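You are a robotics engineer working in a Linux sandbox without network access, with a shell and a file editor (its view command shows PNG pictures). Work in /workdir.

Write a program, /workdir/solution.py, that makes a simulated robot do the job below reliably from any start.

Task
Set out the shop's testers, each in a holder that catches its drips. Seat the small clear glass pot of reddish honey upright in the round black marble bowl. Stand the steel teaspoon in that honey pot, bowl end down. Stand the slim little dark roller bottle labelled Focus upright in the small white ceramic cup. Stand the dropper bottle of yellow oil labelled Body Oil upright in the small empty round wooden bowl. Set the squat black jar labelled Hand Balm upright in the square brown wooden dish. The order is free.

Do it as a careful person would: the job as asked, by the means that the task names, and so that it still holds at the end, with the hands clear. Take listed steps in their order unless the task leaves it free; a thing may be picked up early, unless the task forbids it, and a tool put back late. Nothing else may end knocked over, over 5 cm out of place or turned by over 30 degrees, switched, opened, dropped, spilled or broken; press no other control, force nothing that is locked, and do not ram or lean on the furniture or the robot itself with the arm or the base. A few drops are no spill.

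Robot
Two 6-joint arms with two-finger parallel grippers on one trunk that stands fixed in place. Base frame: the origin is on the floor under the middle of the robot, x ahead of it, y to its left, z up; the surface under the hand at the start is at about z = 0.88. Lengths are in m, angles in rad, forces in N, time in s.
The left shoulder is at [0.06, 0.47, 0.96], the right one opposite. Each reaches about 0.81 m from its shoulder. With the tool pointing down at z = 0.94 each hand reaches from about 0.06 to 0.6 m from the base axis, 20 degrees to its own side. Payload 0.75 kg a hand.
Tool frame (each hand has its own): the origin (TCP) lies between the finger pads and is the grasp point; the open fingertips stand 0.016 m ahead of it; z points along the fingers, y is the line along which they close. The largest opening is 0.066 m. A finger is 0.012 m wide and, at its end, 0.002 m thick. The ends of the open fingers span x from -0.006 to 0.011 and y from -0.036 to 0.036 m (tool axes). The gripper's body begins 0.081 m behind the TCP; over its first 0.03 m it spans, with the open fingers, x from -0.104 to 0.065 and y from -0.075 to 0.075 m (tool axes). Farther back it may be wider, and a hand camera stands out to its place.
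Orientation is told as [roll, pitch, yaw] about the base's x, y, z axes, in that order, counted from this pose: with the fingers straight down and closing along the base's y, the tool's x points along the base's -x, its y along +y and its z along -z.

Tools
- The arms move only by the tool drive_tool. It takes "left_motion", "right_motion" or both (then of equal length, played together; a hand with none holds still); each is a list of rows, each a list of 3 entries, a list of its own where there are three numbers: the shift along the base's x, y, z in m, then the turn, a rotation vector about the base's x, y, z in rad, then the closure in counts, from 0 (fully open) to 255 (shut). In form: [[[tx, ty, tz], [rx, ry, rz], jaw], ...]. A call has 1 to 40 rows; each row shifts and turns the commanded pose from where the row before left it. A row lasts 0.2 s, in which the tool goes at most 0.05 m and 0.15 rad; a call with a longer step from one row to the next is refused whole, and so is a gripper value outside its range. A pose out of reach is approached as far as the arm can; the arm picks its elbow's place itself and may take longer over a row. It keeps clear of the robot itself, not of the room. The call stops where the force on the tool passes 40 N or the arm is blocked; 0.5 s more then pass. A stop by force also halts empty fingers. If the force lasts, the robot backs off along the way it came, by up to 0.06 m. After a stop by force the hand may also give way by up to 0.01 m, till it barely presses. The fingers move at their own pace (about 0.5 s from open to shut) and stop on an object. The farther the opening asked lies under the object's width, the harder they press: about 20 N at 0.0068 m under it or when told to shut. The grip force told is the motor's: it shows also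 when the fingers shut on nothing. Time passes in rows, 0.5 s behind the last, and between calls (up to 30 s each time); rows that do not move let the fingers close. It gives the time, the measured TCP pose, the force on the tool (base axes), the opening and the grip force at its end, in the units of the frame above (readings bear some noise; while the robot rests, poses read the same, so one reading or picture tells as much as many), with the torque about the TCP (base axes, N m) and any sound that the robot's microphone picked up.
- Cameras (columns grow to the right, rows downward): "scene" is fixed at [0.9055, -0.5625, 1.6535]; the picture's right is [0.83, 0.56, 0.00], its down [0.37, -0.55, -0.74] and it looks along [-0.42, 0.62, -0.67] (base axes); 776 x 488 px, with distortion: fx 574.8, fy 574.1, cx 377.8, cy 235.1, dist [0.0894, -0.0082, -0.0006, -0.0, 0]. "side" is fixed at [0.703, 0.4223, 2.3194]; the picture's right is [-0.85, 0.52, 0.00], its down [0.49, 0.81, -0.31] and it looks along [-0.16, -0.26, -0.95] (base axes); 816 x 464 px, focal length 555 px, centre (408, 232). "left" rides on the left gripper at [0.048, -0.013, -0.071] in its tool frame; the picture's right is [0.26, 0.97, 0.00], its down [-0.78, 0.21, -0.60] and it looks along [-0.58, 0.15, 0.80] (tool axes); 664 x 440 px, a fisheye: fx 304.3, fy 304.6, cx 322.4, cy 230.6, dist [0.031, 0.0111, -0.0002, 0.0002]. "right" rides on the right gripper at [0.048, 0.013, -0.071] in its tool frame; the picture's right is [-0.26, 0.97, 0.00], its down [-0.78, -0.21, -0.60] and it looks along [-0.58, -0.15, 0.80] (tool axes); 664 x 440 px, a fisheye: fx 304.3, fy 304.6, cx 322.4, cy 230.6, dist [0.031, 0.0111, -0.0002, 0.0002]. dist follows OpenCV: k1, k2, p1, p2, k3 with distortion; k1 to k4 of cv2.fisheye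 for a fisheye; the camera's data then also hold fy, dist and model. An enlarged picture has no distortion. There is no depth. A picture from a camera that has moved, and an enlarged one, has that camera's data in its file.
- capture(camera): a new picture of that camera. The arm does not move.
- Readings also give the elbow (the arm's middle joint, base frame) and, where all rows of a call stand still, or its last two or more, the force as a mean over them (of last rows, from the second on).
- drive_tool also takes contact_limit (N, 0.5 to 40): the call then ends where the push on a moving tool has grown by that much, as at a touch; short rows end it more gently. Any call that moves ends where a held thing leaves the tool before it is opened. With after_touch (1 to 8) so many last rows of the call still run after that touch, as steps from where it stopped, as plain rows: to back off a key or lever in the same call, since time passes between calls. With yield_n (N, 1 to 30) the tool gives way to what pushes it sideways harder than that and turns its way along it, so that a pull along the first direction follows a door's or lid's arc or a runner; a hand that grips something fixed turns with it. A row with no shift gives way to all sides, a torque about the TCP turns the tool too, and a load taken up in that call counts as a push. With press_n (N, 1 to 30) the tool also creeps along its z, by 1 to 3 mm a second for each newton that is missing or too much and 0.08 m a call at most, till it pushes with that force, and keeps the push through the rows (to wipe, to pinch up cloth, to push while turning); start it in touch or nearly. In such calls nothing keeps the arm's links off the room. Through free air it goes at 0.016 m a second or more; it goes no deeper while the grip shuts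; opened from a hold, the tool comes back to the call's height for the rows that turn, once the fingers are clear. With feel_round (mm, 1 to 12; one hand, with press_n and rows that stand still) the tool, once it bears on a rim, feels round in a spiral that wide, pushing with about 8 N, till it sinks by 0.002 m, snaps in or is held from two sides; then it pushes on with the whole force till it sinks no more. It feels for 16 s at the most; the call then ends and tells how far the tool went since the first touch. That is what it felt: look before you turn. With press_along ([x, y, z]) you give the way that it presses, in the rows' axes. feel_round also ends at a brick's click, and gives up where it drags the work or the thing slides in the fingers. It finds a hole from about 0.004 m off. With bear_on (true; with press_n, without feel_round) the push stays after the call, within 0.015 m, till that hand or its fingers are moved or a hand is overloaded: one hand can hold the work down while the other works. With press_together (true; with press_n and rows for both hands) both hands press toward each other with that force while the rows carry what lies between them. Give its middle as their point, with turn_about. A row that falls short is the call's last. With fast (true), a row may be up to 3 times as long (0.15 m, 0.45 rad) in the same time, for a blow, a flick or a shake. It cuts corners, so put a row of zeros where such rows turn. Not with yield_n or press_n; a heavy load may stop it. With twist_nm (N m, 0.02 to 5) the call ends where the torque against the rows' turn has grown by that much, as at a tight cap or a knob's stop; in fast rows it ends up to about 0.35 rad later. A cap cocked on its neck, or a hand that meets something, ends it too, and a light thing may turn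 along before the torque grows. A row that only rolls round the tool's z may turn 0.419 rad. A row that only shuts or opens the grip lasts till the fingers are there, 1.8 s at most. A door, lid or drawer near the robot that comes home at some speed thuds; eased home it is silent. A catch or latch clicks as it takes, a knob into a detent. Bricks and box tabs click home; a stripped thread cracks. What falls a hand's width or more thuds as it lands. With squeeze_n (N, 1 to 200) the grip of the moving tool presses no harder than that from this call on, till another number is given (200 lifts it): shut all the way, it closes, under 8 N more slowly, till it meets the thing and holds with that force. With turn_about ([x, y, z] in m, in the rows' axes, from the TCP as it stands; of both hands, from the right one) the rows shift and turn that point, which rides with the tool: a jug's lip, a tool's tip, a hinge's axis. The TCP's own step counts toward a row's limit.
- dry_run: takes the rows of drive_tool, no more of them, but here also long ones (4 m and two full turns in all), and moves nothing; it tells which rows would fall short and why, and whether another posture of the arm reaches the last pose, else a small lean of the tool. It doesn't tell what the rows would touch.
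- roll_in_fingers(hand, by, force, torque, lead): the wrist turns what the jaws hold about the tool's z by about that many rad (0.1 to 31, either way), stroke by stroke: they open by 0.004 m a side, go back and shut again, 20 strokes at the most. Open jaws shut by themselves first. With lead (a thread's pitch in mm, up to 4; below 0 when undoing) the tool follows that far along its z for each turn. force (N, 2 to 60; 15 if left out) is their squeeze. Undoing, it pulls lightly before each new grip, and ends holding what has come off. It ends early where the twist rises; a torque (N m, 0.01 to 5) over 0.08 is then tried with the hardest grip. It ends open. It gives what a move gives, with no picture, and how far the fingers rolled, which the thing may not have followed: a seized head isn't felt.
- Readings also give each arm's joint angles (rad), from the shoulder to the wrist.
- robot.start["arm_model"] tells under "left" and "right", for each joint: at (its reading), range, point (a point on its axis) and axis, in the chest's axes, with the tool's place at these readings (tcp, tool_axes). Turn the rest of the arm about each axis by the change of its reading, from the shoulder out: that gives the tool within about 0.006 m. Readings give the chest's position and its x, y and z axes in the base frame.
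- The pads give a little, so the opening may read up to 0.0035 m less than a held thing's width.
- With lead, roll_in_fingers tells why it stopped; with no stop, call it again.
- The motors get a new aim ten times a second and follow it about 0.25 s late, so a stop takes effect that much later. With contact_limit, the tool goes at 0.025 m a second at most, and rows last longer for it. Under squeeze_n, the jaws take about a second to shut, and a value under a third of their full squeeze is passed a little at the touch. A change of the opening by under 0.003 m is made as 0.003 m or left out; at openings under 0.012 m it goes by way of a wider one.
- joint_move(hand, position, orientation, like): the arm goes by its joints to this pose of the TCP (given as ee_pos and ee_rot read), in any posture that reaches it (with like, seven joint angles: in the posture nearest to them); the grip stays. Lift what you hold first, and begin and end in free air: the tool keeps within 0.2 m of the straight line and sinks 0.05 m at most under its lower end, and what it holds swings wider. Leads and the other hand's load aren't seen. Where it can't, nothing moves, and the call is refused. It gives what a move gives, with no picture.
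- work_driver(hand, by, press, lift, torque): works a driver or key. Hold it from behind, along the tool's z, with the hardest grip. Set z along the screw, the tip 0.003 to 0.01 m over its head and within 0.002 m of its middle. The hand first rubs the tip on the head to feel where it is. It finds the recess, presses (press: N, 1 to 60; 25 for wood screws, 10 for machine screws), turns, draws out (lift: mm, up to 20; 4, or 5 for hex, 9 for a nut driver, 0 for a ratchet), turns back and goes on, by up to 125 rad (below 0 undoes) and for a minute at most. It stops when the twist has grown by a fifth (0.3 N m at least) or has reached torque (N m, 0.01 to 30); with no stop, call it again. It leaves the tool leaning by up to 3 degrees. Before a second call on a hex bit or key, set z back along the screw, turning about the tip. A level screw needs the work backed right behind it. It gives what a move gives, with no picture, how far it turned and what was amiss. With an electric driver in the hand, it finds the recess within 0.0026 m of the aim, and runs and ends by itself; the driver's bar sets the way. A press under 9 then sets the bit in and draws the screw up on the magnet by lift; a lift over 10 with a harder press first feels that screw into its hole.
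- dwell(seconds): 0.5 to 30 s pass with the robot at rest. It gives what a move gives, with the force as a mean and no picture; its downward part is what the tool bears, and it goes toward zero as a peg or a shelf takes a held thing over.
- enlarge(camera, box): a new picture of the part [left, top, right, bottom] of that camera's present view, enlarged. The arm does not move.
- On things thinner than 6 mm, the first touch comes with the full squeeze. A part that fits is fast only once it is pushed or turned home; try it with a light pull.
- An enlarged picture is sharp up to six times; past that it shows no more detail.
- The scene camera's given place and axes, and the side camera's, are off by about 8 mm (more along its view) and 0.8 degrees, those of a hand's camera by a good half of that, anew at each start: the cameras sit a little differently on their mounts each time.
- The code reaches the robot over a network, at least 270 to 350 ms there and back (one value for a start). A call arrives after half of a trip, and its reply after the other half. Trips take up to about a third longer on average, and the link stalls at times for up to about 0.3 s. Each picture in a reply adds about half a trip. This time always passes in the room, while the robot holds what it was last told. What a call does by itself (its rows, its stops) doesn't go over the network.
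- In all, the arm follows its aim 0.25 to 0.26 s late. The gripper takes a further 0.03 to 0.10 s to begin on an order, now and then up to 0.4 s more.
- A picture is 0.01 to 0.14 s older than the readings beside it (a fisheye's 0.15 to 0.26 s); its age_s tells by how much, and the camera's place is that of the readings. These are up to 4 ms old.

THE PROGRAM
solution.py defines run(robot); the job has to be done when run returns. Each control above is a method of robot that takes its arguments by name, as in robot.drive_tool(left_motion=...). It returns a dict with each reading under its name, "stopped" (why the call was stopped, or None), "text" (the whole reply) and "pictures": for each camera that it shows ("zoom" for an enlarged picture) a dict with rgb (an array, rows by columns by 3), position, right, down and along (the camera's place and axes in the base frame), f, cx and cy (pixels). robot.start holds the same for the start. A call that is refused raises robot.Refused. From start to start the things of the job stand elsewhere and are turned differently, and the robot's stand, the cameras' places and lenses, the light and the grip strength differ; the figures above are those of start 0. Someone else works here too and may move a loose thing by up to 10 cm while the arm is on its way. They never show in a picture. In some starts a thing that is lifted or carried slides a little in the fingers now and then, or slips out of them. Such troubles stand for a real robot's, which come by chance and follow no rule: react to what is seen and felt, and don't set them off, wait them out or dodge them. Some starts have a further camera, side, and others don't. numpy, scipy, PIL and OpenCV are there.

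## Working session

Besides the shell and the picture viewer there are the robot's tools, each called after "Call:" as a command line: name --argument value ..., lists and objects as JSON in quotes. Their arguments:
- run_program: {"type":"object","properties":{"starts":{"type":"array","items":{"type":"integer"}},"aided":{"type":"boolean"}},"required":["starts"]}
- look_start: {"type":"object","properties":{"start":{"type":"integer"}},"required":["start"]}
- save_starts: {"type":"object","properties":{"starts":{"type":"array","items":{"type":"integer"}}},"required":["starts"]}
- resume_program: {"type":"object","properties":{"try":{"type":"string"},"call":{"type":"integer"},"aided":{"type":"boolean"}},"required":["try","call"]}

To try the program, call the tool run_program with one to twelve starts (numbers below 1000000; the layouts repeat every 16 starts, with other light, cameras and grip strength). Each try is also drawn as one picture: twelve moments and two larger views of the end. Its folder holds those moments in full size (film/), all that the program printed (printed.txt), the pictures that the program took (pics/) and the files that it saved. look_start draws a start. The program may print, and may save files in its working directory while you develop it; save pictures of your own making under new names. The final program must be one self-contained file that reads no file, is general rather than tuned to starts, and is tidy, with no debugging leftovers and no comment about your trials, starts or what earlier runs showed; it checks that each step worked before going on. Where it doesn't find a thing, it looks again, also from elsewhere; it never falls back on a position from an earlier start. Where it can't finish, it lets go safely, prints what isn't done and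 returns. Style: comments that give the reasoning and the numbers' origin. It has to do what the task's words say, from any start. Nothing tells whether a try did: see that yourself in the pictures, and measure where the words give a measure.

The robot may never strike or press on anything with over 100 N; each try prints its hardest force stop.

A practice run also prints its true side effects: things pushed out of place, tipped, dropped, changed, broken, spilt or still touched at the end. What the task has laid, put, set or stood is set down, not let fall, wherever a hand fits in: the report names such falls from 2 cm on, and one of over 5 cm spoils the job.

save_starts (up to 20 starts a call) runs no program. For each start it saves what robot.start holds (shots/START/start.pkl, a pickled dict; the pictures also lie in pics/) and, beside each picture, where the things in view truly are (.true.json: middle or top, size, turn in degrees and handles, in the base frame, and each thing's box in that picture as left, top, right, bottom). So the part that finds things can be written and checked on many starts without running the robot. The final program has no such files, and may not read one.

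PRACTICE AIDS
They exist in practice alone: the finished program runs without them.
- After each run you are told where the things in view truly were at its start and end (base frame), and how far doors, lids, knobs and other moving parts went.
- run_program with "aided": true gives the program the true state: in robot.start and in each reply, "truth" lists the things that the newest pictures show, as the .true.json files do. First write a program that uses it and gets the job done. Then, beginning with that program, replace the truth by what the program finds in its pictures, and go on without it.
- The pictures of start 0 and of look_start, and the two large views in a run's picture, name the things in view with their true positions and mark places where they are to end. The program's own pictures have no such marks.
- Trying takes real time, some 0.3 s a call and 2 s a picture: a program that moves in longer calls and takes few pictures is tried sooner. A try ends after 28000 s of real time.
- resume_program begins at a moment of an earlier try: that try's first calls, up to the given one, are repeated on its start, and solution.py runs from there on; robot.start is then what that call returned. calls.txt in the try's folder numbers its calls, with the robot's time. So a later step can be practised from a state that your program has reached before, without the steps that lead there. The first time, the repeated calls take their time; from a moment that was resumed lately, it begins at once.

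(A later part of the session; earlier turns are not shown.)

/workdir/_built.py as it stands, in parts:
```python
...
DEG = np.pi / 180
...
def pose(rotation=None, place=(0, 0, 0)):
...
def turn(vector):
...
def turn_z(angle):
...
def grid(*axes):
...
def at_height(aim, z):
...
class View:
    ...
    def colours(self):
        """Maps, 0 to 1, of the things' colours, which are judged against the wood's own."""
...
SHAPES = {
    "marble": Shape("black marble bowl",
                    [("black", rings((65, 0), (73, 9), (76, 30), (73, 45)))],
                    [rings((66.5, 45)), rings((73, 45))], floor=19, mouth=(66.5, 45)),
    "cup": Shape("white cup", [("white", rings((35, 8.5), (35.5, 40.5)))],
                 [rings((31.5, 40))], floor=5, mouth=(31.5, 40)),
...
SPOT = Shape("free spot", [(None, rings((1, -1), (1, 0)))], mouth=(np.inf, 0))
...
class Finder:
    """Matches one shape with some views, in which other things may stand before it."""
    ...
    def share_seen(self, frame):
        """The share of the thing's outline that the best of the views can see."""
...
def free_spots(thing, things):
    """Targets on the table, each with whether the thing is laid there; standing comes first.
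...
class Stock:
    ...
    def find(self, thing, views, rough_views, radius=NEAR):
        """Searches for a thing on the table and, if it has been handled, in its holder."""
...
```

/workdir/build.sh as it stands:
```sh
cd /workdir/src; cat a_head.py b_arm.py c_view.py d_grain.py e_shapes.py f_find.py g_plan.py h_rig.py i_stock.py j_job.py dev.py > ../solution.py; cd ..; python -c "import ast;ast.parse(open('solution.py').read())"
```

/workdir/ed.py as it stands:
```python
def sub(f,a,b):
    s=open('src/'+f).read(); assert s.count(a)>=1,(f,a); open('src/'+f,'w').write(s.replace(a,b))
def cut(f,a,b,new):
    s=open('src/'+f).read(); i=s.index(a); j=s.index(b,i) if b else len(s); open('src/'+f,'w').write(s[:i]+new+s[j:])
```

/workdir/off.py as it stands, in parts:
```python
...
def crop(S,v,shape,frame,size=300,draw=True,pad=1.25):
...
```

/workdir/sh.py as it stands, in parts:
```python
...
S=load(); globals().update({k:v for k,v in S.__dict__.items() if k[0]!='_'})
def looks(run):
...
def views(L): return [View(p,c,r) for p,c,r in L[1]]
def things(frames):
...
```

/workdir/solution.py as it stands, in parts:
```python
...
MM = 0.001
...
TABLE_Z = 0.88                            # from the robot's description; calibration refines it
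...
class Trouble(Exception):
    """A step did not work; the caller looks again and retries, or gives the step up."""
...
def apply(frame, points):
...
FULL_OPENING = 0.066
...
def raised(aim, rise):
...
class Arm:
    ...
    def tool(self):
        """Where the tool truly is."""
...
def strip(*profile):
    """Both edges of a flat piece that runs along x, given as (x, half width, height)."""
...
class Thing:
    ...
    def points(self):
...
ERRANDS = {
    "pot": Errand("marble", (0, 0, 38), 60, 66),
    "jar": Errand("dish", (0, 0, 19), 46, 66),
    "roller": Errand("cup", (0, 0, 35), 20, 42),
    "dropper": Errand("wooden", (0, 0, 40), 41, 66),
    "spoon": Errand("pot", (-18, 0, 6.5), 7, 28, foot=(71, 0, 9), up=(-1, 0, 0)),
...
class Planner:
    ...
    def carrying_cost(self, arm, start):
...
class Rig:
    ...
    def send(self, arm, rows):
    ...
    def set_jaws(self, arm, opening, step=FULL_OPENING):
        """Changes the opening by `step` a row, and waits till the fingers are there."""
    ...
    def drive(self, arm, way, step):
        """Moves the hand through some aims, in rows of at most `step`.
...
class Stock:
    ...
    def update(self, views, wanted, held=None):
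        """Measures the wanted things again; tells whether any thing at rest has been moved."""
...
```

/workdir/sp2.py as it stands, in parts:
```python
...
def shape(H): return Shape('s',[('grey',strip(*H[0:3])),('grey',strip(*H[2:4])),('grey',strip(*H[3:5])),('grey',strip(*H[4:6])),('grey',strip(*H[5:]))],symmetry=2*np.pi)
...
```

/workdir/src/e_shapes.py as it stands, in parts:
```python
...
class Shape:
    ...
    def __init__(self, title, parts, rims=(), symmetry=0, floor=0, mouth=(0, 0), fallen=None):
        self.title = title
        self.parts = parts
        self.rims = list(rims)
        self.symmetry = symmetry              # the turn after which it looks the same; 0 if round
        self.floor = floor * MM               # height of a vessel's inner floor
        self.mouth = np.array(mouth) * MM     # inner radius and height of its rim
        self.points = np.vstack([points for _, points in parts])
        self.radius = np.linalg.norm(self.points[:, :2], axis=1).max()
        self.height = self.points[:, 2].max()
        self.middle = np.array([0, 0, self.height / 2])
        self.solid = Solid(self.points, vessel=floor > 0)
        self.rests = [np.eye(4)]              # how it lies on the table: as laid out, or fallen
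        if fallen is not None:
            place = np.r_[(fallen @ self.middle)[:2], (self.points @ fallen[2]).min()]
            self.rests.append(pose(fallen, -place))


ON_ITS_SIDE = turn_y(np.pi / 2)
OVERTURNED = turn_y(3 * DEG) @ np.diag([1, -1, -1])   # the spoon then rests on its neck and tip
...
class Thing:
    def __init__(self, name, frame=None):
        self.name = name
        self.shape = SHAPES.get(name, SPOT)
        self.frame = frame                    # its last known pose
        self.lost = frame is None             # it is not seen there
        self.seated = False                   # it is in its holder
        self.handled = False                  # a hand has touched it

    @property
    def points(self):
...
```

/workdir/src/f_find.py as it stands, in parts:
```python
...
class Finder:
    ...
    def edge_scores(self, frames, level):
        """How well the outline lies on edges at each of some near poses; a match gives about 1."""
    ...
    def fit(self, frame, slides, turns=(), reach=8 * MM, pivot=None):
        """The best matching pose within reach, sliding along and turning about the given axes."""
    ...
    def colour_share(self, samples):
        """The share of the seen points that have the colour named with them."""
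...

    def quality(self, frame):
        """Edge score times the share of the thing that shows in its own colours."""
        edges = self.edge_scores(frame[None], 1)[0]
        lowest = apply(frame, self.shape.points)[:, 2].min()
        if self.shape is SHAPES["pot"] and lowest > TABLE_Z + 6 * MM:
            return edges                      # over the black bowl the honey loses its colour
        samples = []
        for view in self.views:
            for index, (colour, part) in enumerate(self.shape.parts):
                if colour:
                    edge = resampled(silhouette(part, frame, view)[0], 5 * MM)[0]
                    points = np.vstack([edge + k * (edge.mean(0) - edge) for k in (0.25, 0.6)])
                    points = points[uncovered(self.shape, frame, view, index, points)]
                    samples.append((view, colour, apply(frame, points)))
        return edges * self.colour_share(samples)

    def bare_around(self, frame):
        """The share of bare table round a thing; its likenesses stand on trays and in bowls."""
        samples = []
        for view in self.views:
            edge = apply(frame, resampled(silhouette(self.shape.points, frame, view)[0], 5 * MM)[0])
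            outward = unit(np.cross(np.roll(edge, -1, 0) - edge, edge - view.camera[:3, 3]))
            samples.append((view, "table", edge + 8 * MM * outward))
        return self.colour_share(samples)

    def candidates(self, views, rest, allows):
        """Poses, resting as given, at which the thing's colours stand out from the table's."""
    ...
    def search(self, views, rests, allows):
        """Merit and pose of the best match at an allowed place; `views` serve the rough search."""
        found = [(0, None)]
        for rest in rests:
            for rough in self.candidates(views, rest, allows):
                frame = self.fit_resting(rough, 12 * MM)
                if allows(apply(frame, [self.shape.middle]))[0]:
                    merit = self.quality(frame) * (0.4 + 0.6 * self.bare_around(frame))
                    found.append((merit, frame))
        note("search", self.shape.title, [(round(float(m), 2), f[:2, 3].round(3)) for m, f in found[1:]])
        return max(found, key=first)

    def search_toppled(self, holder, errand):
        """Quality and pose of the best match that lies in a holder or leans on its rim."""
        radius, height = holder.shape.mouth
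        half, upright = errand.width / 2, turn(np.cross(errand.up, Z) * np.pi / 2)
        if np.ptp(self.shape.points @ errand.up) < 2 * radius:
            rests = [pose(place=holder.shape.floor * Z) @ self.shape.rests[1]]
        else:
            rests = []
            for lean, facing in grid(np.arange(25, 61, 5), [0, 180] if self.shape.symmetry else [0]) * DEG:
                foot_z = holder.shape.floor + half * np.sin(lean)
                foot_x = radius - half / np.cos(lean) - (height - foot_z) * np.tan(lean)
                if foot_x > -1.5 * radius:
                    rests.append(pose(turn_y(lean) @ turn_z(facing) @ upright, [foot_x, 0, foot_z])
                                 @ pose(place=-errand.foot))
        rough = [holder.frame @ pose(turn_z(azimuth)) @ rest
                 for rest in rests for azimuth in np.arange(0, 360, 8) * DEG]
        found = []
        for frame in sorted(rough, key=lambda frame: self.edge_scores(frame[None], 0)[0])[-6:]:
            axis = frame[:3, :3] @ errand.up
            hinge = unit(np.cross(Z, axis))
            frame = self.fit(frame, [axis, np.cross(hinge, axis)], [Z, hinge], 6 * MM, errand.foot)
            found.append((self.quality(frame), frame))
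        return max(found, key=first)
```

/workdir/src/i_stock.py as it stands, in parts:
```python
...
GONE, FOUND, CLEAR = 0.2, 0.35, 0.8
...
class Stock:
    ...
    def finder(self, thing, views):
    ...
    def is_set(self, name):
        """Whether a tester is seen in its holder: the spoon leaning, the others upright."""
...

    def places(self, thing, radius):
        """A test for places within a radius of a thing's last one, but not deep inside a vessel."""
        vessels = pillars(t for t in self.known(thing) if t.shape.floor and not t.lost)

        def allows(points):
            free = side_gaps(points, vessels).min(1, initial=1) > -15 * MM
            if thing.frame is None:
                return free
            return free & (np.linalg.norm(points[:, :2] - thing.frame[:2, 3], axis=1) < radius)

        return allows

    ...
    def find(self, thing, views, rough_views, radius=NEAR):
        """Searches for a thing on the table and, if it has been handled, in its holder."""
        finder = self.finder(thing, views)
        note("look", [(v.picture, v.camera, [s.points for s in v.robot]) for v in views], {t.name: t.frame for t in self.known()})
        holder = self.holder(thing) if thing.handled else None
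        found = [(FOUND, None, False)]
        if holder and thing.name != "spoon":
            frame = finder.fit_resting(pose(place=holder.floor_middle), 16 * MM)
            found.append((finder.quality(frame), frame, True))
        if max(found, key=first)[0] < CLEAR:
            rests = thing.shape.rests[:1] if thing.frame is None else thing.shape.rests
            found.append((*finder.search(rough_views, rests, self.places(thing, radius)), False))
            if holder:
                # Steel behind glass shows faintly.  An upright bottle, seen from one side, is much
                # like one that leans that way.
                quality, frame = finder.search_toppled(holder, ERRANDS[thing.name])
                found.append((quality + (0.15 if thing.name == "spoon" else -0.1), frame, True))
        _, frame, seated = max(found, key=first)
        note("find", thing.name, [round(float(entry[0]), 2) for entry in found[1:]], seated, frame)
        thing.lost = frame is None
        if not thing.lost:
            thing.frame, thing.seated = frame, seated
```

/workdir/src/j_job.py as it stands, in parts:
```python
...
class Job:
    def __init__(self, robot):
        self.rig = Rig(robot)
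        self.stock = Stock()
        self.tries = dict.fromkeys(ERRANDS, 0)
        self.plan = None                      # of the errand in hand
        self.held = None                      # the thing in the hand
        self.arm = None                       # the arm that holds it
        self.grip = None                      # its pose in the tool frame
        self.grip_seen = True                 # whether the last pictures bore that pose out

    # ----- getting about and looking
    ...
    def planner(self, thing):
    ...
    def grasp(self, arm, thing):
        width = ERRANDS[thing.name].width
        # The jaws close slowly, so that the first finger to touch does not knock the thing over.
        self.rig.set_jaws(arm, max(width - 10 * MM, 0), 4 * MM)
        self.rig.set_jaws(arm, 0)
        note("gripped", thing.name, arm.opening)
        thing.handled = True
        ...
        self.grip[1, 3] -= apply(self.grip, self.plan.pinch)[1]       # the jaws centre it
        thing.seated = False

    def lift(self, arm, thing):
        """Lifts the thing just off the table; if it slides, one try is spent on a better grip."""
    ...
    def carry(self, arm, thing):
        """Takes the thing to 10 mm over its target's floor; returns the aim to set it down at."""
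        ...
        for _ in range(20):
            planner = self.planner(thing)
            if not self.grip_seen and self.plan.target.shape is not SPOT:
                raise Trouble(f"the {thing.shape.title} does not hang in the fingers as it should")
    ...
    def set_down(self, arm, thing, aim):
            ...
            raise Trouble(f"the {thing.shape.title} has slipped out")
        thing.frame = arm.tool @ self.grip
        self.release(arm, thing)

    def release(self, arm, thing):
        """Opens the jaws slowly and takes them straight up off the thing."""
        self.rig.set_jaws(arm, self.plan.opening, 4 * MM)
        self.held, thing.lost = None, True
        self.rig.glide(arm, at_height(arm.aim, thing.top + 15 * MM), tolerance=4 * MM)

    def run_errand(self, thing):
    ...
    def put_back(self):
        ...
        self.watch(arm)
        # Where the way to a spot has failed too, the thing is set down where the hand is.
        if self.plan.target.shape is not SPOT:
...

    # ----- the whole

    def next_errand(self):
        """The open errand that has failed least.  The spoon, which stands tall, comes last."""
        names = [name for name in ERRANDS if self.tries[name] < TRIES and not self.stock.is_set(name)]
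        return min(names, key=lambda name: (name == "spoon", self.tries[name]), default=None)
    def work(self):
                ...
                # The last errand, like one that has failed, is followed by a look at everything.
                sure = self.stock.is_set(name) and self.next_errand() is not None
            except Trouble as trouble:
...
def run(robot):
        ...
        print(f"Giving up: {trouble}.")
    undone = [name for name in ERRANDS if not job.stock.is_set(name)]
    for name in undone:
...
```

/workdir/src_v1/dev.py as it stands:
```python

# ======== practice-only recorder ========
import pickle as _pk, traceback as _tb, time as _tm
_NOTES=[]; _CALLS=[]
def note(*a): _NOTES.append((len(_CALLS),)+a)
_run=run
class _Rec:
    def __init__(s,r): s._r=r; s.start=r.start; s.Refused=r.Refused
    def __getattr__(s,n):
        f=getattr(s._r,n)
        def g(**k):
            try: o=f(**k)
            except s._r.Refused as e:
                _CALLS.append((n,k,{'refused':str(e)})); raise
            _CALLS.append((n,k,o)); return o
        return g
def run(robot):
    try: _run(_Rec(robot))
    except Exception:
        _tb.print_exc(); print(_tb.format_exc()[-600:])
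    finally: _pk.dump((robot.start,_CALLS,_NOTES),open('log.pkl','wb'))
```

```bash
cd /workdir && python - <<'E'
from ed import *
cut('j_job.py','        # Where the way to a spot has failed too','    # ----- the whole','''        options = [(np.inf, None)]
        for rank, (target, laid) in enumerate(free_spots(thing, self.stock.things)):
            self.plan = self.plan._replace(target=target, laid=laid)
            cost = self.planner(thing).carrying_cost(arm, arm.aim, self.grip)
            options.append((cost + rank, self.plan))
        cost, plan = min(options, key=first)
        if cost < np.inf and not self.putting_back:
            self.plan, self.putting_back = plan, True
            aim = self.carry(arm, thing)
        else:
            # With no way to a free spot, it is lowered where it is till it rests on something.
            aim = raised(arm.aim, TABLE_Z - thing.points[:, 2].min())
        self.set_down(arm, thing, aim)

''')
sub('j_job.py','''        self.grip_seen = True                 # whether the last pictures bore that pose out
''','''        self.grip_seen = True                 # the last pictures bore that pose out
        self.putting_back = False             # it is on its way back to the table
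''')
sub('j_job.py','''        thing.seated = False

''','''        thing.seated = self.putting_back = False

''')
sub('j_job.py','''not self.grip_seen and self.plan.target.shape is not SPOT:''','''not (self.grip_seen or self.putting_back):''')
open('src/dev.py','w').write('''

# ======== practice-only recorder ========
import pickle as _pk, traceback as _tb, time as _tm
_NOTES=[]; _CALLS=[]; _T={}
def note(*a): _NOTES.append((len(_CALLS),)+a)
_run=run
class _Rec:
    def __init__(s,r): s._r=r; s.start=r.start; s.Refused=r.Refused
    def __getattr__(s,n):
        f=getattr(s._r,n)
        def g(**k):
            t=_tm.time()
            try: o=f(**k)
            except s._r.Refused as e:
                _CALLS.append((n,k,{'refused':str(e)})); raise
            _T[n]=_T.get(n,0)+_tm.time()-t
            _CALLS.append((n,k,o)); return o
        return g
def run(robot):
    t=_tm.time()
    try: _run(_Rec(robot))
    except Exception:
        _tb.print_exc(); print(_tb.format_exc()[-600:])
    finally:
        note('time',{k:round(v) for k,v in _T.items()},round(_tm.time()-t))
        _pk.dump((robot.start,_CALLS,_NOTES),open('log.pkl','wb'))
''')
open('src/drop.py','w').write('''

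# ======== practice-only: lets each tester go once, to test the recovery ========
_init=Job.__init__
def _job(self,robot):
    _init(self,robot); rig=self.rig; drive=rig.drive
    rng=np.random.default_rng(int(abs(robot.start['left_ee_pos'][0]+robot.start['right_ee_pos'][1])*1e4))
    left={n:int(rng.integers(2,10)) for n in ERRANDS}
    def dropping(arm,way,step):
        drive(arm,way,step)
        if self.held and arm is self.arm:
            left[self.held.name]-=1
            if left[self.held.name]==0:
                note('dropped',self.held.name,(apply(arm.tool@self.grip,self.held.shape.points)[:,2].min()-TABLE_Z),arm.aim[:2])
                rig.set_jaws(arm,min(FULL_OPENING,ERRANDS[self.held.name].width+12*MM))
                rig.send(arm,[[[0,0,.03],[0,0,0],arm.jaw]]*3)
                rig.set_jaws(arm,0)
                raise Trouble('test drop')
    rig.drive=dropping
Job.__init__=_job
''')
E
cat build.sh; sh build.sh && cat src/drop.py >> solution.py && python -c "import ast;ast.parse(open('solution.py').read())"; cat > t31.py <<'E'
# replay update() on logged looks: any false moves?
from sh import *
for run in sys.argv[1:]:
    LL=looks(run); n=0; t0=time.time()
    for L in LL[9::4]:
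        if not any(m[1]=='follow' for m in L[3]): continue
        st=Stock(); names=[m[2].strip('*') for m in L[3] if m[1]=='follow' and len(m)>4]
        for k,f in L[2].items():
            t=st.things[k]; t.frame=f; t.lost=k not in names; t.seated=k in ERRANDS and f[2,3]>.883
        mv=st.update(views(L),[]); n+=1
        if mv or any(m[1]=='searched' for m in L[3]): print(run,L[0],[(t.name,(t.frame[:3,3]*1e3).round(),round(t.frame[2,2],1)) for t in mv],'was',[m[2] for m in L[3] if m[1]=='searched'])
    print(run,n,round((time.time()-t0)/n,1),'s per look')
E
(python t31.py 008_start11 008_start12 007_start9 > t31.out 2>&1 &); python t31.py 008_start17 008_start16; sleep 10; cat t31.out
```

```text
cd /workdir/src; cat a_head.py b_arm.py c_view.py d_grain.py e_shapes.py f_find.py g_plan.py h_rig.py i_stock.py j_job.py dev.py > ../solution.py; cd ..; python -c "import ast;ast.parse(open('solution.py').read())"
008_start17 14 0.6 s per look
008_start16 114 [('spoon', array([423., -70., 894.]), np.float64(-1.0))] was []
008_start16 143 [('spoon', array([424., -70., 894.]), np.float64(-1.0))] was []
008_start16 168 [('spoon', array([424., -70., 894.]), np.float64(-1.0))] was []
008_start16 224 [('spoon', array([423., -70., 894.]), np.float64(-1.0))] was []
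008_start16 250 [('spoon', array([423., -71., 894.]), np.float64(-1.0))] was []
008_start16 309 [('spoon', array([423., -71., 894.]), np.float64(-1.0))] was []
008_start16 336 [('spoon', array([423., -72., 894.]), np.float64(-1.0))] was ['spoon']
008_start16 359 [('spoon', array([424., -71., 894.]), np.float64(-1.0))] was []
008_start16 384 [('spoon', array([424., -68., 894.]), np.float64(-1.0))] was []
008_start16 413 [('spoon', array([423., -69., 894.]), np.float64(-1.0))] was []
008_start16 434 [('spoon', array([423., -70., 894.]), np.float64(-1.0))] was []
008_start16 465 [('spoon', array([423., -71., 894.]), np.float64(-1.0))] was []
008_start16 493 [('spoon', array([423., -69., 894.]), np.float64(-1.0))] was []
008_start16 513 [('spoon', array([423., -70., 894.]), np.float64(-1.0))] was []
008_start16 633 [('spoon', array([410., -82., 894.]), np.float64(-1.0))] was []
008_start16 22 5.4 s per look
008_start11 15 0.7 s per look
008_start12 16 0.7 s per look
007_start9 12 0.7 s per look
```

Call:
run_program --starts '[100,101,102]'

```text
start 100: the program ran to its end; ended at 864 s after 536 calls; force stops 0; side effects: body oil was dropped, not set down; glass honey pot was let fall 3 cm into its place; picture: runs/009_start100/film.png
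truly, at the start (base frame, m): glass honey pot middle [0.364, 0.015, 0.914], turned 52.0 degrees; black marble bowl top [0.512, 0.056, 0.899], turned 69.0 degrees; roller bottle middle [0.33, -0.12, 0.909], turned -90.0 degrees; cup top [0.417, -0.146, 0.885], turned 96.0 degrees; dropper bottle middle [0.34, 0.13, 0.923], turned -90.0 degrees; small bowl top [0.385, 0.236, 0.887], turned -34.0 degrees; hand balm jar middle [0.31, -0.23, 0.899], turned -90.0 degrees; square wooden dish top [0.468, -0.35, 0.886], turned -11.0 degrees; teaspoon middle [0.271, -0.04, 0.887], turned -108.0 degrees; honey pot top [0.364, 0.015, 0.885], turned 52.0 degrees; carved pedestal tray middle [0.811, 0.241, 0.984], turned -120.0 degrees; dropper cap middle [0.34, 0.13, 0.944], turned -90.0 degrees; small black cap middle [0.33, -0.12, 0.94], turned -90.0 degrees; salve jar lid middle [0.31, -0.23, 0.915], turned -90.0 degrees; white ceramic cup middle [0.417, -0.146, 0.9], turned 96.0 degrees; small wooden bowl middle [0.385, 0.236, 0.901], turned -34.0 degrees
truly, at the end (base frame, m): glass honey pot middle [0.513, 0.057, 0.933], turned 15.0 degrees; black marble bowl top [0.512, 0.056, 0.899], turned 69.0 degrees; roller bottle middle [0.417, -0.146, 0.914], turned -100.0 degrees; cup top [0.417, -0.146, 0.885], turned 96.0 degrees; dropper bottle middle [0.386, 0.235, 0.93], turned -64.0 degrees; small bowl top [0.385, 0.236, 0.887], turned -34.0 degrees; hand balm jar middle [0.467, -0.351, 0.905], turned -118.0 degrees; square wooden dish top [0.468, -0.35, 0.886], turned -11.0 degrees; teaspoon middle [0.526, 0.074, 0.959], turned -115.0 degrees; honey pot top [0.513, 0.057, 0.904], turned 15.0 degrees; carved pedestal tray middle [0.811, 0.241, 0.984], turned -120.0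 degrees; dropper cap middle [0.386, 0.235, 0.951], turned -64.0 degrees; small wooden bowl middle [0.385, 0.236, 0.901], turned -34.0 degrees; small black cap middle [0.417, -0.146, 0.945], turned -100.0 degrees; white ceramic cup middle [0.417, -0.146, 0.9], turned 96.0 degrees; salve jar lid middle [0.467, -0.351, 0.921], turned -118.0 degrees
truly, parts that move: right pine drawer slides from 0 (shut) to 100 (open) mm: 90 at the start, 90 to 90 on the way, 90 at the end
Looking again: test drop.
Looking again: test drop.
Looking again: test drop.
Looking again: test drop.
Looking again: test drop.
Looking again: the teaspoon has been moved.
All five testers stand in their holders.

start 101: the program ran to its end; ended at 973 s after 579 calls; force stops 0; side effects: honey pot was dropped, not set down; glass honey pot was let fall 6 cm into its place; picture: runs/009_start101/film.png
truly, at the start (base frame, m): glass honey pot middle [0.337, 0.05, 0.914], turned -22.0 degrees; black marble bowl top [0.493, 0.047, 0.899], turned 43.0 degrees; roller bottle middle [0.33, -0.12, 0.909], turned -90.0 degrees; cup top [0.464, -0.153, 0.885], turned 8.0 degrees; dropper bottle middle [0.34, 0.13, 0.923], turned -90.0 degrees; small bowl top [0.378, 0.251, 0.887], turned 22.0 degrees; hand balm jar middle [0.31, -0.23, 0.899], turned -90.0 degrees; square wooden dish top [0.428, -0.275, 0.886], turned -55.0 degrees; teaspoon middle [0.261, -0.023, 0.887], turned 95.0 degrees; honey pot top [0.337, 0.05, 0.885], turned -22.0 degrees; carved pedestal tray middle [0.811, 0.241, 0.984], turned -120.0 degrees; dropper cap middle [0.34, 0.13, 0.944], turned -90.0 degrees; small black cap middle [0.33, -0.12, 0.94], turned -90.0 degrees; salve jar lid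 middle [0.31, -0.23, 0.915], turned -90.0 degrees; white ceramic cup middle [0.464, -0.153, 0.9], turned 8.0 degrees; square wooden dish middle [0.428, -0.275, 0.89], turned -55.0 degrees
truly, at the end (base frame, m): glass honey pot middle [0.493, 0.05, 0.933], turned -100.0 degrees; black marble bowl top [0.493, 0.047, 0.899], turned 43.0 degrees; roller bottle middle [0.468, -0.156, 0.914], turned -110.0 degrees; cup top [0.464, -0.153, 0.885], turned 8.0 degrees; dropper bottle middle [0.378, 0.252, 0.93], turned -74.0 degrees; small bowl top [0.378, 0.251, 0.887], turned 22.0 degrees; hand balm jar middle [0.43, -0.277, 0.905], turned -23.0 degrees; square wooden dish top [0.43, -0.277, 0.886], turned -53.0 degrees; teaspoon middle [0.512, 0.059, 0.959], turned -147.0 degrees; honey pot top [0.493, 0.05, 0.904], turned -100.0 degrees; carved pedestal tray middle [0.811, 0.241, 0.984], turned -120.0 degrees; dropper cap middle [0.378, 0.252, 0.951], turned -74.0 degrees; small wooden bowl middle [0.378, 0.251, 0.901], turned 22.0 degrees; salve jar lid middle [0.43, -0.277, 0.921], turned -23.0 degrees; small black cap middle [0.468, -0.156, 0.945], turned -110.0 degrees; square wooden dish middle [0.43, -0.277, 0.89], turned -53.0 degrees
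Looking again: test drop.
Looking again: test drop.
Looking again: test drop.
Looking again: test drop.
Looking again: the fingers have missed the Hand Balm jar.
Looking again: test drop.
All five testers stand in their holders.

start 102: the program ran to its end; ended at 923 s after 580 calls; force stops 0; side effects: none; picture: runs/009_start102/film.png
truly, at the start (base frame, m): glass honey pot middle [0.362, 0.04, 0.914], turned -134.0 degrees; black marble bowl top [0.513, 0.009, 0.899], turned 165.0 degrees; roller bottle middle [0.33, -0.12, 0.909], turned -90.0 degrees; cup top [0.439, -0.158, 0.885], turned -6.0 degrees; dropper bottle middle [0.34, 0.13, 0.923], turned -90.0 degrees; small bowl top [0.429, 0.263, 0.887], turned -58.0 degrees; hand balm jar middle [0.31, -0.23, 0.899], turned -90.0 degrees; square wooden dish top [0.398, -0.392, 0.886], turned -97.0 degrees; teaspoon middle [0.269, 0.018, 0.887], turned -92.0 degrees; honey pot top [0.362, 0.04, 0.885], turned -134.0 degrees; carved pedestal tray middle [0.811, 0.241, 0.984], turned -120.0 degrees; dropper cap middle [0.34, 0.13, 0.944], turned -90.0 degrees; small black cap middle [0.33, -0.12, 0.94], turned -90.0 degrees; salve jar lid middle [0.31, -0.23, 0.915], turned -90.0 degrees; white ceramic cup middle [0.439, -0.158, 0.9], turned -6.0 degrees; small wooden bowl middle [0.429, 0.263, 0.901], turned -58.0 degrees
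truly, at the end (base frame, m): glass honey pot middle [0.514, 0.008, 0.933], turned -146.0 degrees; black marble bowl top [0.513, 0.009, 0.899], turned 165.0 degrees; roller bottle middle [0.447, -0.158, 0.914], turned -116.0 degrees; cup top [0.439, -0.158, 0.885], turned -6.0 degrees; dropper bottle middle [0.427, 0.264, 0.93], turned -107.0 degrees; small bowl top [0.429, 0.263, 0.887], turned -58.0 degrees; hand balm jar middle [0.397, -0.393, 0.905], turned -121.0 degrees; square wooden dish top [0.398, -0.392, 0.886], turned -97.0 degrees; teaspoon middle [0.529, -0.006, 0.959], turned 136.0 degrees; honey pot top [0.514, 0.008, 0.904], turned -146.0 degrees; carved pedestal tray middle [0.811, 0.241, 0.984], turned -120.0 degrees; dropper cap middle [0.427, 0.264, 0.951], turned -107.0 degrees; small black cap middle [0.447, -0.158, 0.945], turned -116.0 degrees; small wooden bowl middle [0.429, 0.263, 0.901], turned -58.0 degrees; salve jar lid middle [0.397, -0.393, 0.921], turned -121.0 degrees; white ceramic cup middle [0.439, -0.158, 0.9], turned -6.0 degrees
Looking again: test drop.
Looking again: test drop.
Looking again: test drop.
Looking again: test drop.
Looking again: test drop.
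All five testers stand in their holders.
```

```bash
cd /workdir; for s in 100 101 102; do echo "-- $s"; python lg.py 009_start$s dropped,find,plan,searched,gripped,time 37 900 | sed 's/array//g; s/  */ /g' | cut -c1-130; done
```

```text
-- 100
71 gripped pot 0.0602
86 dropped pot 0.0487518656611825 [0.5 0.1]
102 find pot [0.76, 0.0, 0.48] True [513.7 56.6 899. ]
102 plan jar 3.2 right (([ 310.3, -229.5, 899. ]), ([43.9, 30. ])) ('dish', False, ([ 0., 0., 19.]), 0.058)
138 gripped jar 0.0454
151 dropped jar 0.04263060826419607 [ 0.5 -0.4]
167 find jar [1.13] True [ 466.3 -349.5 886. ]
167 plan roller 3.9 right (([ 330. , -119.5, 915. ]), ([52.4, 30. ])) ('cup', False, ([ 0., 0., 35.]), 0.036000000000000004)
199 gripped roller 0.0182
205 dropped roller 0.038744952401957855 [ 0.3 -0.1]
221 find roller [0.15, 1.22, 0.15] False [ 331.7 -118.8 880. ]
221 plan dropper 4.2 left (([341.1, 129.5, 920. ]), ([-60.5, 30. ])) ('wooden', False, ([ 0., 0., 40.]), 0.06)
252 gripped dropper 0.0384
261 dropped dropper 0.0757564895143763 [0.4 0.2]
277 find dropper [0.99] True [386.8 233.8 887. ]
277 plan roller 3.9 right (([ 331.7, -119.1, 915. ]), ([52.2, 30. ])) ('cup', False, ([ 0., 0., 35.]), 0.036000000000000004)
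308 gripped roller 0.0182
346 find roller [1.01] True [ 416.8 -145.5 885. ]
346 plan spoon 7.6 right (([277.9, -21.1, 886.5]), ([72., -5.])) ('pot', False, ([-18. , 0. , 6.5]), 0.028)
382 gripped spoon 0.0064
388 dropped spoon 0.03963471110997352 [ 0.3 -0. ]
404 find spoon [1.05, 0.39] False [273.1 -38.6 880. ]
404 plan spoon 7.6 right (([278.7, -21.5, 886.5]), ([72., -5.])) ('pot', False, ([-18. , 0. , 6.5]), 0.028)
436 searched spoon 1.10 [326. -89.2 880. ]
446 plan spoon 7.9 right (([329. , -70.9, 886.5]), ([80.5, -5. ])) ('pot', False, ([-18. , 0. , 6.5]), 0.028)
483 gripped spoon 0.0067
526 find spoon [0.1, 0.53] True [520.4 67.2 966.2]
536 time {'drive_tool': 1086, 'enlarge': 510, 'capture': 213} 1997
-- 101
74 gripped pot 0.0602
83 dropped pot 0.08406247383168186 [0.5 0.1]
99 find pot [0.8] True [490.8 52.6 899. ]
99 plan jar 3.1 right (([ 309.2, -228.5, 899. ]), ([44.1, 30. ])) ('dish', False, ([ 0., 0., 19.]), 0.058)
135 gripped jar 0.0452
143 dropped jar 0.05591418406768889 [ 0.4 -0.3]
159 find jar [0.03, 0.57, -0.06] False [ 387.8 -218.7 904. ]
159 plan roller 4.0 right (([ 327.7, -117.7, 915. ]), ([52.8, 30. ])) ('cup', False, ([ 0., 0., 35.]), 0.036000000000000004)
189 gripped roller 0.0182
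204 dropped roller 0.046150045999742595 [ 0.5 -0.2]
220 find roller [0.94] True [ 466.8 -152.9 885. ]
220 plan dropper 3.5 left (([335.7, 132.6, 920. ]), ([-50.7, 30. ])) ('wooden', False, ([ 0., 0., 40.]), 0.06)
254 gripped dropper 0.0399
269 dropped dropper 0.04702898967569247 [0.4 0.3]
285 find dropper [1.08] True [372.6 254.7 887. ]
285 plan jar 28.2 right (([ 374.5, -232.6, 904. ]), ([43.1, 0. ])) ('spot', True, ([ 0., 0., 19.]), 0.058)
331 gripped jar 0.0564
347 find jar [0.03, 0.55, -0.06] False [ 369.5 -226.8 880. ]
347 plan jar 5.7 right (([ 369.5, -226.8, 899. ]), ([-41.8, 30. ])) ('dish', False, ([ 0., 0., 19.]), 0.058)
384 gripped jar 0.0447
421 find jar [1.09] True [ 430.5 -274.3 886. ]
421 plan spoon 7.7 left (([260.4, -40.7, 886.5]), ([-83.4, 5. ])) ('pot', False, ([-18. , 0. , 6.5]), 0.028)
458 gripped spoon 0.0063
465 dropped spoon 0.03482082128342623 [ 0.3 -0. ]
481 find spoon [1.32, 0.28] False [344.8 -13.9 880. ]
481 plan spoon 8.4 right (([348.1, -31.6, 886.5]), ([-79.5, -10. ])) ('pot', False, ([-18. , 0. , 6.5]), 0.028)
523 gripped spoon 0.0063
569 find spoon [0.19, 0.84] True [514. 66.7 956.1]
579 time {'drive_tool': 1422, 'enlarge': 542, 'capture': 220} 2354
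-- 102
71 gripped pot 0.0605
77 dropped pot 0.03870210938986629 [0.4 0. ]
93 find pot [0.11, 0.76, 0.07] False [359.7 41.2 880. ]
93 plan jar 3.0 right (([ 307.2, -228.8, 899. ]), ([44.3, 30. ])) ('dish', False, ([ 0., 0., 19.]), 0.058)
130 gripped jar 0.0451
139 dropped jar 0.05292206116228304 [ 0.4 -0.4]
155 find jar [1.08] True [ 395.5 -391. 886. ]
155 plan roller 3.9 right (([ 326. , -119.2, 915. ]), ([52.8, 30. ])) ('cup', False, ([ 0., 0., 35.]), 0.036000000000000004)
190 gripped roller 0.0182
205 dropped roller 0.04603937000953007 [ 0.4 -0.2]
221 find roller [0.98] True [ 442.7 -156.8 885. ]
221 plan dropper 3.6 left (([334.5, 130. , 920. ]), ([-51.1, 30. ])) ('wooden', False, ([ 0., 0., 40.]), 0.06)
255 gripped dropper 0.0399
262 dropped dropper 0.037368885570985944 [0.4 0.2]
278 find dropper [0.12, 1.01, 0.17] False [363.5 176. 880. ]
278 plan pot 5.4 right (([359.7, 41.2, 918. ]), ([59.6, 40. ])) ('marble', False, ([ 0., 0., 38.]), 0.066)
315 gripped pot 0.0592
352 find pot [0.7, 0.0, 0.5] True [509. 10.2 899. ]
352 plan dropper 4.4 left (([363.5, 176. , 920. ]), ([-4.1, 30. ])) ('wooden', False, ([ 0., 0., 40.]), 0.06)
389 gripped dropper 0.0392
431 find dropper [1.01] True [421. 264.5 887. ]
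431 plan spoon 7.7 left (([265. , 36.8, 886.5]), ([ 88.3, -30. ])) ('pot', False, ([-18. , 0. , 6.5]), 0.028)
467 gripped spoon 0.0066
469 dropped spoon 0.03616654302494815 [0.3 0. ]
485 find spoon [1.1, 0.37] False [267.2 20. 880. ]
485 plan spoon 7.6 left (([267.6, 38. , 886.5]), ([ 88.6, -30. ])) ('pot', False, ([-18. , 0. , 6.5]), 0.028)
527 gripped spoon 0.0066
570 find spoon [0.27, 0.98] True [529.9 -8.9 957.1]
580 time {'drive_tool': 1386, 'enlarge': 514, 'capture': 225} 2302
```

```bash
cd /workdir && cat > t32.py <<'E'
from sh import *
# run name call... : crops of the pose that find() gave
run,name=sys.argv[1:3]; LL=looks(run); ims=[]
for c in map(int,sys.argv[3:]):
    L=[L for L in LL if L[0]==c][-1]; fs=[m[5] for m in L[3] if m[1]=='find' and m[2]==name and m[5] is not None]; f=fs[-1] if fs else L[2][name]
    V=[v for v in views(L) if Finder(SHAPES[name],[v],[]).share_seen(f)>.6][-3:]
    row=[crop(S,v,SHAPES[name],f,size=250,pad=1.8,draw=k) for v in V for k in (0,1)]
    ims.append(np.hstack((row+[np.zeros_like(row[0])]*6)[:6]))
cv2.imwrite('v/sh.png',np.vstack(ims)[...,::-1])
E
python t32.py 009_start101 jar 159 329 347
```

```text
(no output)
```

View /workdir/v/sh.png

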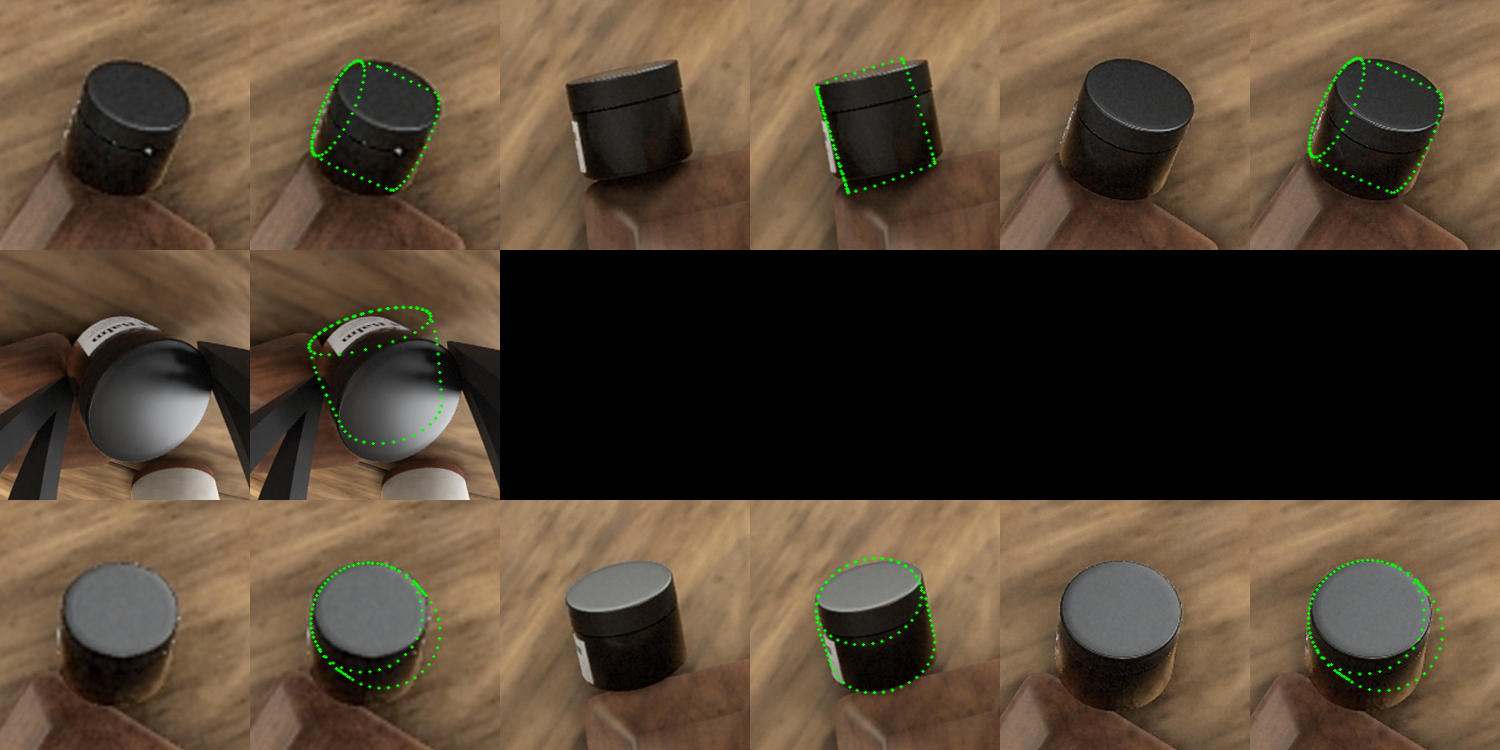

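```bash
cd /workdir && python - <<'E'
from ed import *
cut('e_shapes.py','        self.rests = [np.eye(4)]  ','ON_ITS_SIDE =','''        # How it rests on the table: as it is laid out, and after a fall.
        self.rests = [np.eye(4)] if fallen is None else [np.eye(4), self.resting(fallen)]

    def resting(self, rotation):
        """The pose, so turned, with the middle over the origin and the lowest point level with it."""
        return pose(rotation, -at_height(rotation @ self.middle, (self.points @ rotation[2]).min()))


''')
sub('e_shapes.py','''        self.handled = False                  # a hand has touched it
''','''        self.handled = False                  # a hand has touched it
        self.fell = False                     # it has slipped out and not been set down since
''')
cut('f_find.py','    def quality(','        samples = []','''    def quality(self, frame):
        """Edge score times the share of the thing that shows in its own colours."""
        edges = self.edge_scores(frame[None], 1)[0]
        if self.shape is SHAPES["pot"]:
            edges /= 0.7                      # clear glass shows that much of an opaque outline
            if apply(frame, self.shape.points)[:, 2].min() > TABLE_Z + 6 * MM:
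                return edges                  # over the black bowl the honey loses its colour
''')
sub('f_find.py','''    def bare_around(self, frame):
        """The share of bare table round a thing; its likenesses stand on trays and in bowls."""
''','''    def merit(self, frame):
        """Quality, less where no bare table is round it: likenesses stand on trays and in bowls."""
''')
sub('f_find.py','''        return self.colour_share(samples)

    def candidates''','''        return self.quality(frame) * (0.4 + 0.6 * self.colour_share(samples))

    def candidates''')
sub('f_find.py','''                    merit = self.quality(frame) * (0.4 + 0.6 * self.bare_around(frame))
                    found.append((merit, frame))
''','''                    found.append((self.merit(frame), frame))
''')
sub('f_find.py','''    def search_toppled(''','''    def search_propped(self, near):
        """Merit and pose of the best match near a pose that is aslant, as with one side on a rim."""
        place = pose(place=at_height(apply(near, self.shape.middle), TABLE_Z))
        slants = [turn(lean * turn_z(azimuth)[:, 0])
                  for lean, azimuth in grid([14, 24, 34], np.arange(0, 360, 30)) * DEG]
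        frames = [self.fit(place @ self.shape.resting(slant @ base), [X, Y], [], 12 * MM)
                  for base in (near[:3, :3], np.eye(3)) for slant in slants]
        frame = max(frames, key=lambda frame: self.edge_scores(frame[None], 1)[0])
        frame = self.fit(self.fit(frame, [X, Y], [X, Y], 4 * MM), [X, Y, Z], [Z], 4 * MM)
        return self.merit(frame), frame

    def search_toppled(''')
sub('i_stock.py','''            found.append((*finder.search(rough_views, rests, self.places(thing, radius)), False))
''','''            merit, frame = finder.search(rough_views, rests, self.places(thing, radius))
            found.append((merit, frame, False))
            if holder and GONE < merit < CLEAR:
                merit, frame = finder.search_propped(frame)
                found.append((merit - 0.15, frame, False))     # more freedom fits noise better
''')
sub('i_stock.py','''    def places(''','''    def is_done(self, name):
        """A tester that has fallen into its holder still has to be set down in it."""
        return self.is_set(name) and not self.things[name].fell

    def places(''')
sub('j_job.py','''            self.held, thing.lost = None, True
            return
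''','''            self.held, thing.lost, thing.fell = None, True, True
            return
''')
sub('j_job.py','''        thing.frame = arm.tool @ self.grip
        self.release(arm, thing)
''','''        thing.frame, thing.fell = arm.tool @ self.grip, False
        self.release(arm, thing)
''')
sub('j_job.py','and not self.stock.is_set(name)]','and not self.stock.is_done(name)]')
sub('j_job.py','sure = self.stock.is_set(name)','sure = self.stock.is_done(name)')
cut('j_job.py','    undone = [',None,'''    undone = [name for name in ERRANDS if not job.stock.is_done(name)]
    for name in undone:
        state = "has fallen into" if job.stock.is_set(name) else "is not seen standing in"
        print(f"Not done: the {SHAPES[name].title} {state} the {SHAPES[ERRANDS[name].holder].title}.")
    if not undone:
        print("All five testers stand in their holders.")
''')
E
cat > t33.py <<'E'
# replay find() on logged looks
from sh import *
np.set_printoptions(precision=1,suppress=True,linewidth=200)
ims=[]
for a in sys.argv[1:]:
    run,name,c=a.split(':'); L=[L for L in looks(run) if L[0]==int(c) and any(m[1]=='find' and m[2]==name for m in L[3])][-1]
    st=Stock()
    for k,f in L[2].items():
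        t=st.things[k]; t.frame=f; t.lost=k==name; t.seated=k in ERRANDS and f[2,3]>.883 and k!=name
    t=st.things[name]; t.handled=True; V=views(L); t0=time.time(); out=[]
    S.note=lambda *a: out.append(a[2]) if a[0]=='find' else None
    st.find(t,V,V); print(a,out,t.seated,t.lost,apply(t.frame,t.shape.middle)*1e3,'lean',round(np.degrees(np.arccos(t.frame[2,:3]@ERRANDS[name].up))),round(time.time()-t0))
    V=[v for v in V if Finder(SHAPES[name],[v],[]).share_seen(t.frame)>.6][-2:]
    ims+=[crop(S,v,SHAPES[name],t.frame,size=220,pad=1.6) for v in V]
ims+=[0*ims[0]]*(-len(ims)%6)
cv2.imwrite('v/sh.png',np.vstack([np.hstack(ims[i:i+6]) for i in range(0,len(ims),6)])[...,::-1])
E
python t33.py 009_start101:jar:159 009_start101:jar:347 009_start102:pot:93 009_start102:pot:352 008_start16:pot:91 008_start16:spoon:710 008_start16:spoon:732 008_start16:spoon:698 009_start100:spoon:526
```

```text
009_start101:jar:159 [[0.03, 0.57, 0.69, -0.06]] False False [ 375.5 -234.3  908. ] lean 53 6
009_start101:jar:347 [[0.03, 0.55, 0.79, -0.06]] False False [ 373.7 -230.7  907.8] lean 26 6
009_start102:pot:93 [[0.16, 1.08, 0.14]] False False [359.7  41.2 909.5] lean 0 5
009_start102:pot:352 [[1.0]] True False [509.   10.2 928.5] lean 0 0
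008_start16:pot:91 [[0.23, 0.72, 0.55, 0.12]] False False [383.2  65.2 909.5] lean 0 8
008_start16:spoon:710 [[0.32, 0.32, 0.31]] False True [499.2  45.5 975.2] lean 18 28
008_start16:spoon:732 [[0.15, 0.23]] False True [499.2  45.5 975.2] lean 18 43
008_start16:spoon:698 [[0.19, 0.31]] False True [499.2  45.5 975.2] lean 18 10
009_start100:spoon:526 [[0.1, 0.53]] True False [523.   71.1 961.8] lean 43 8
```

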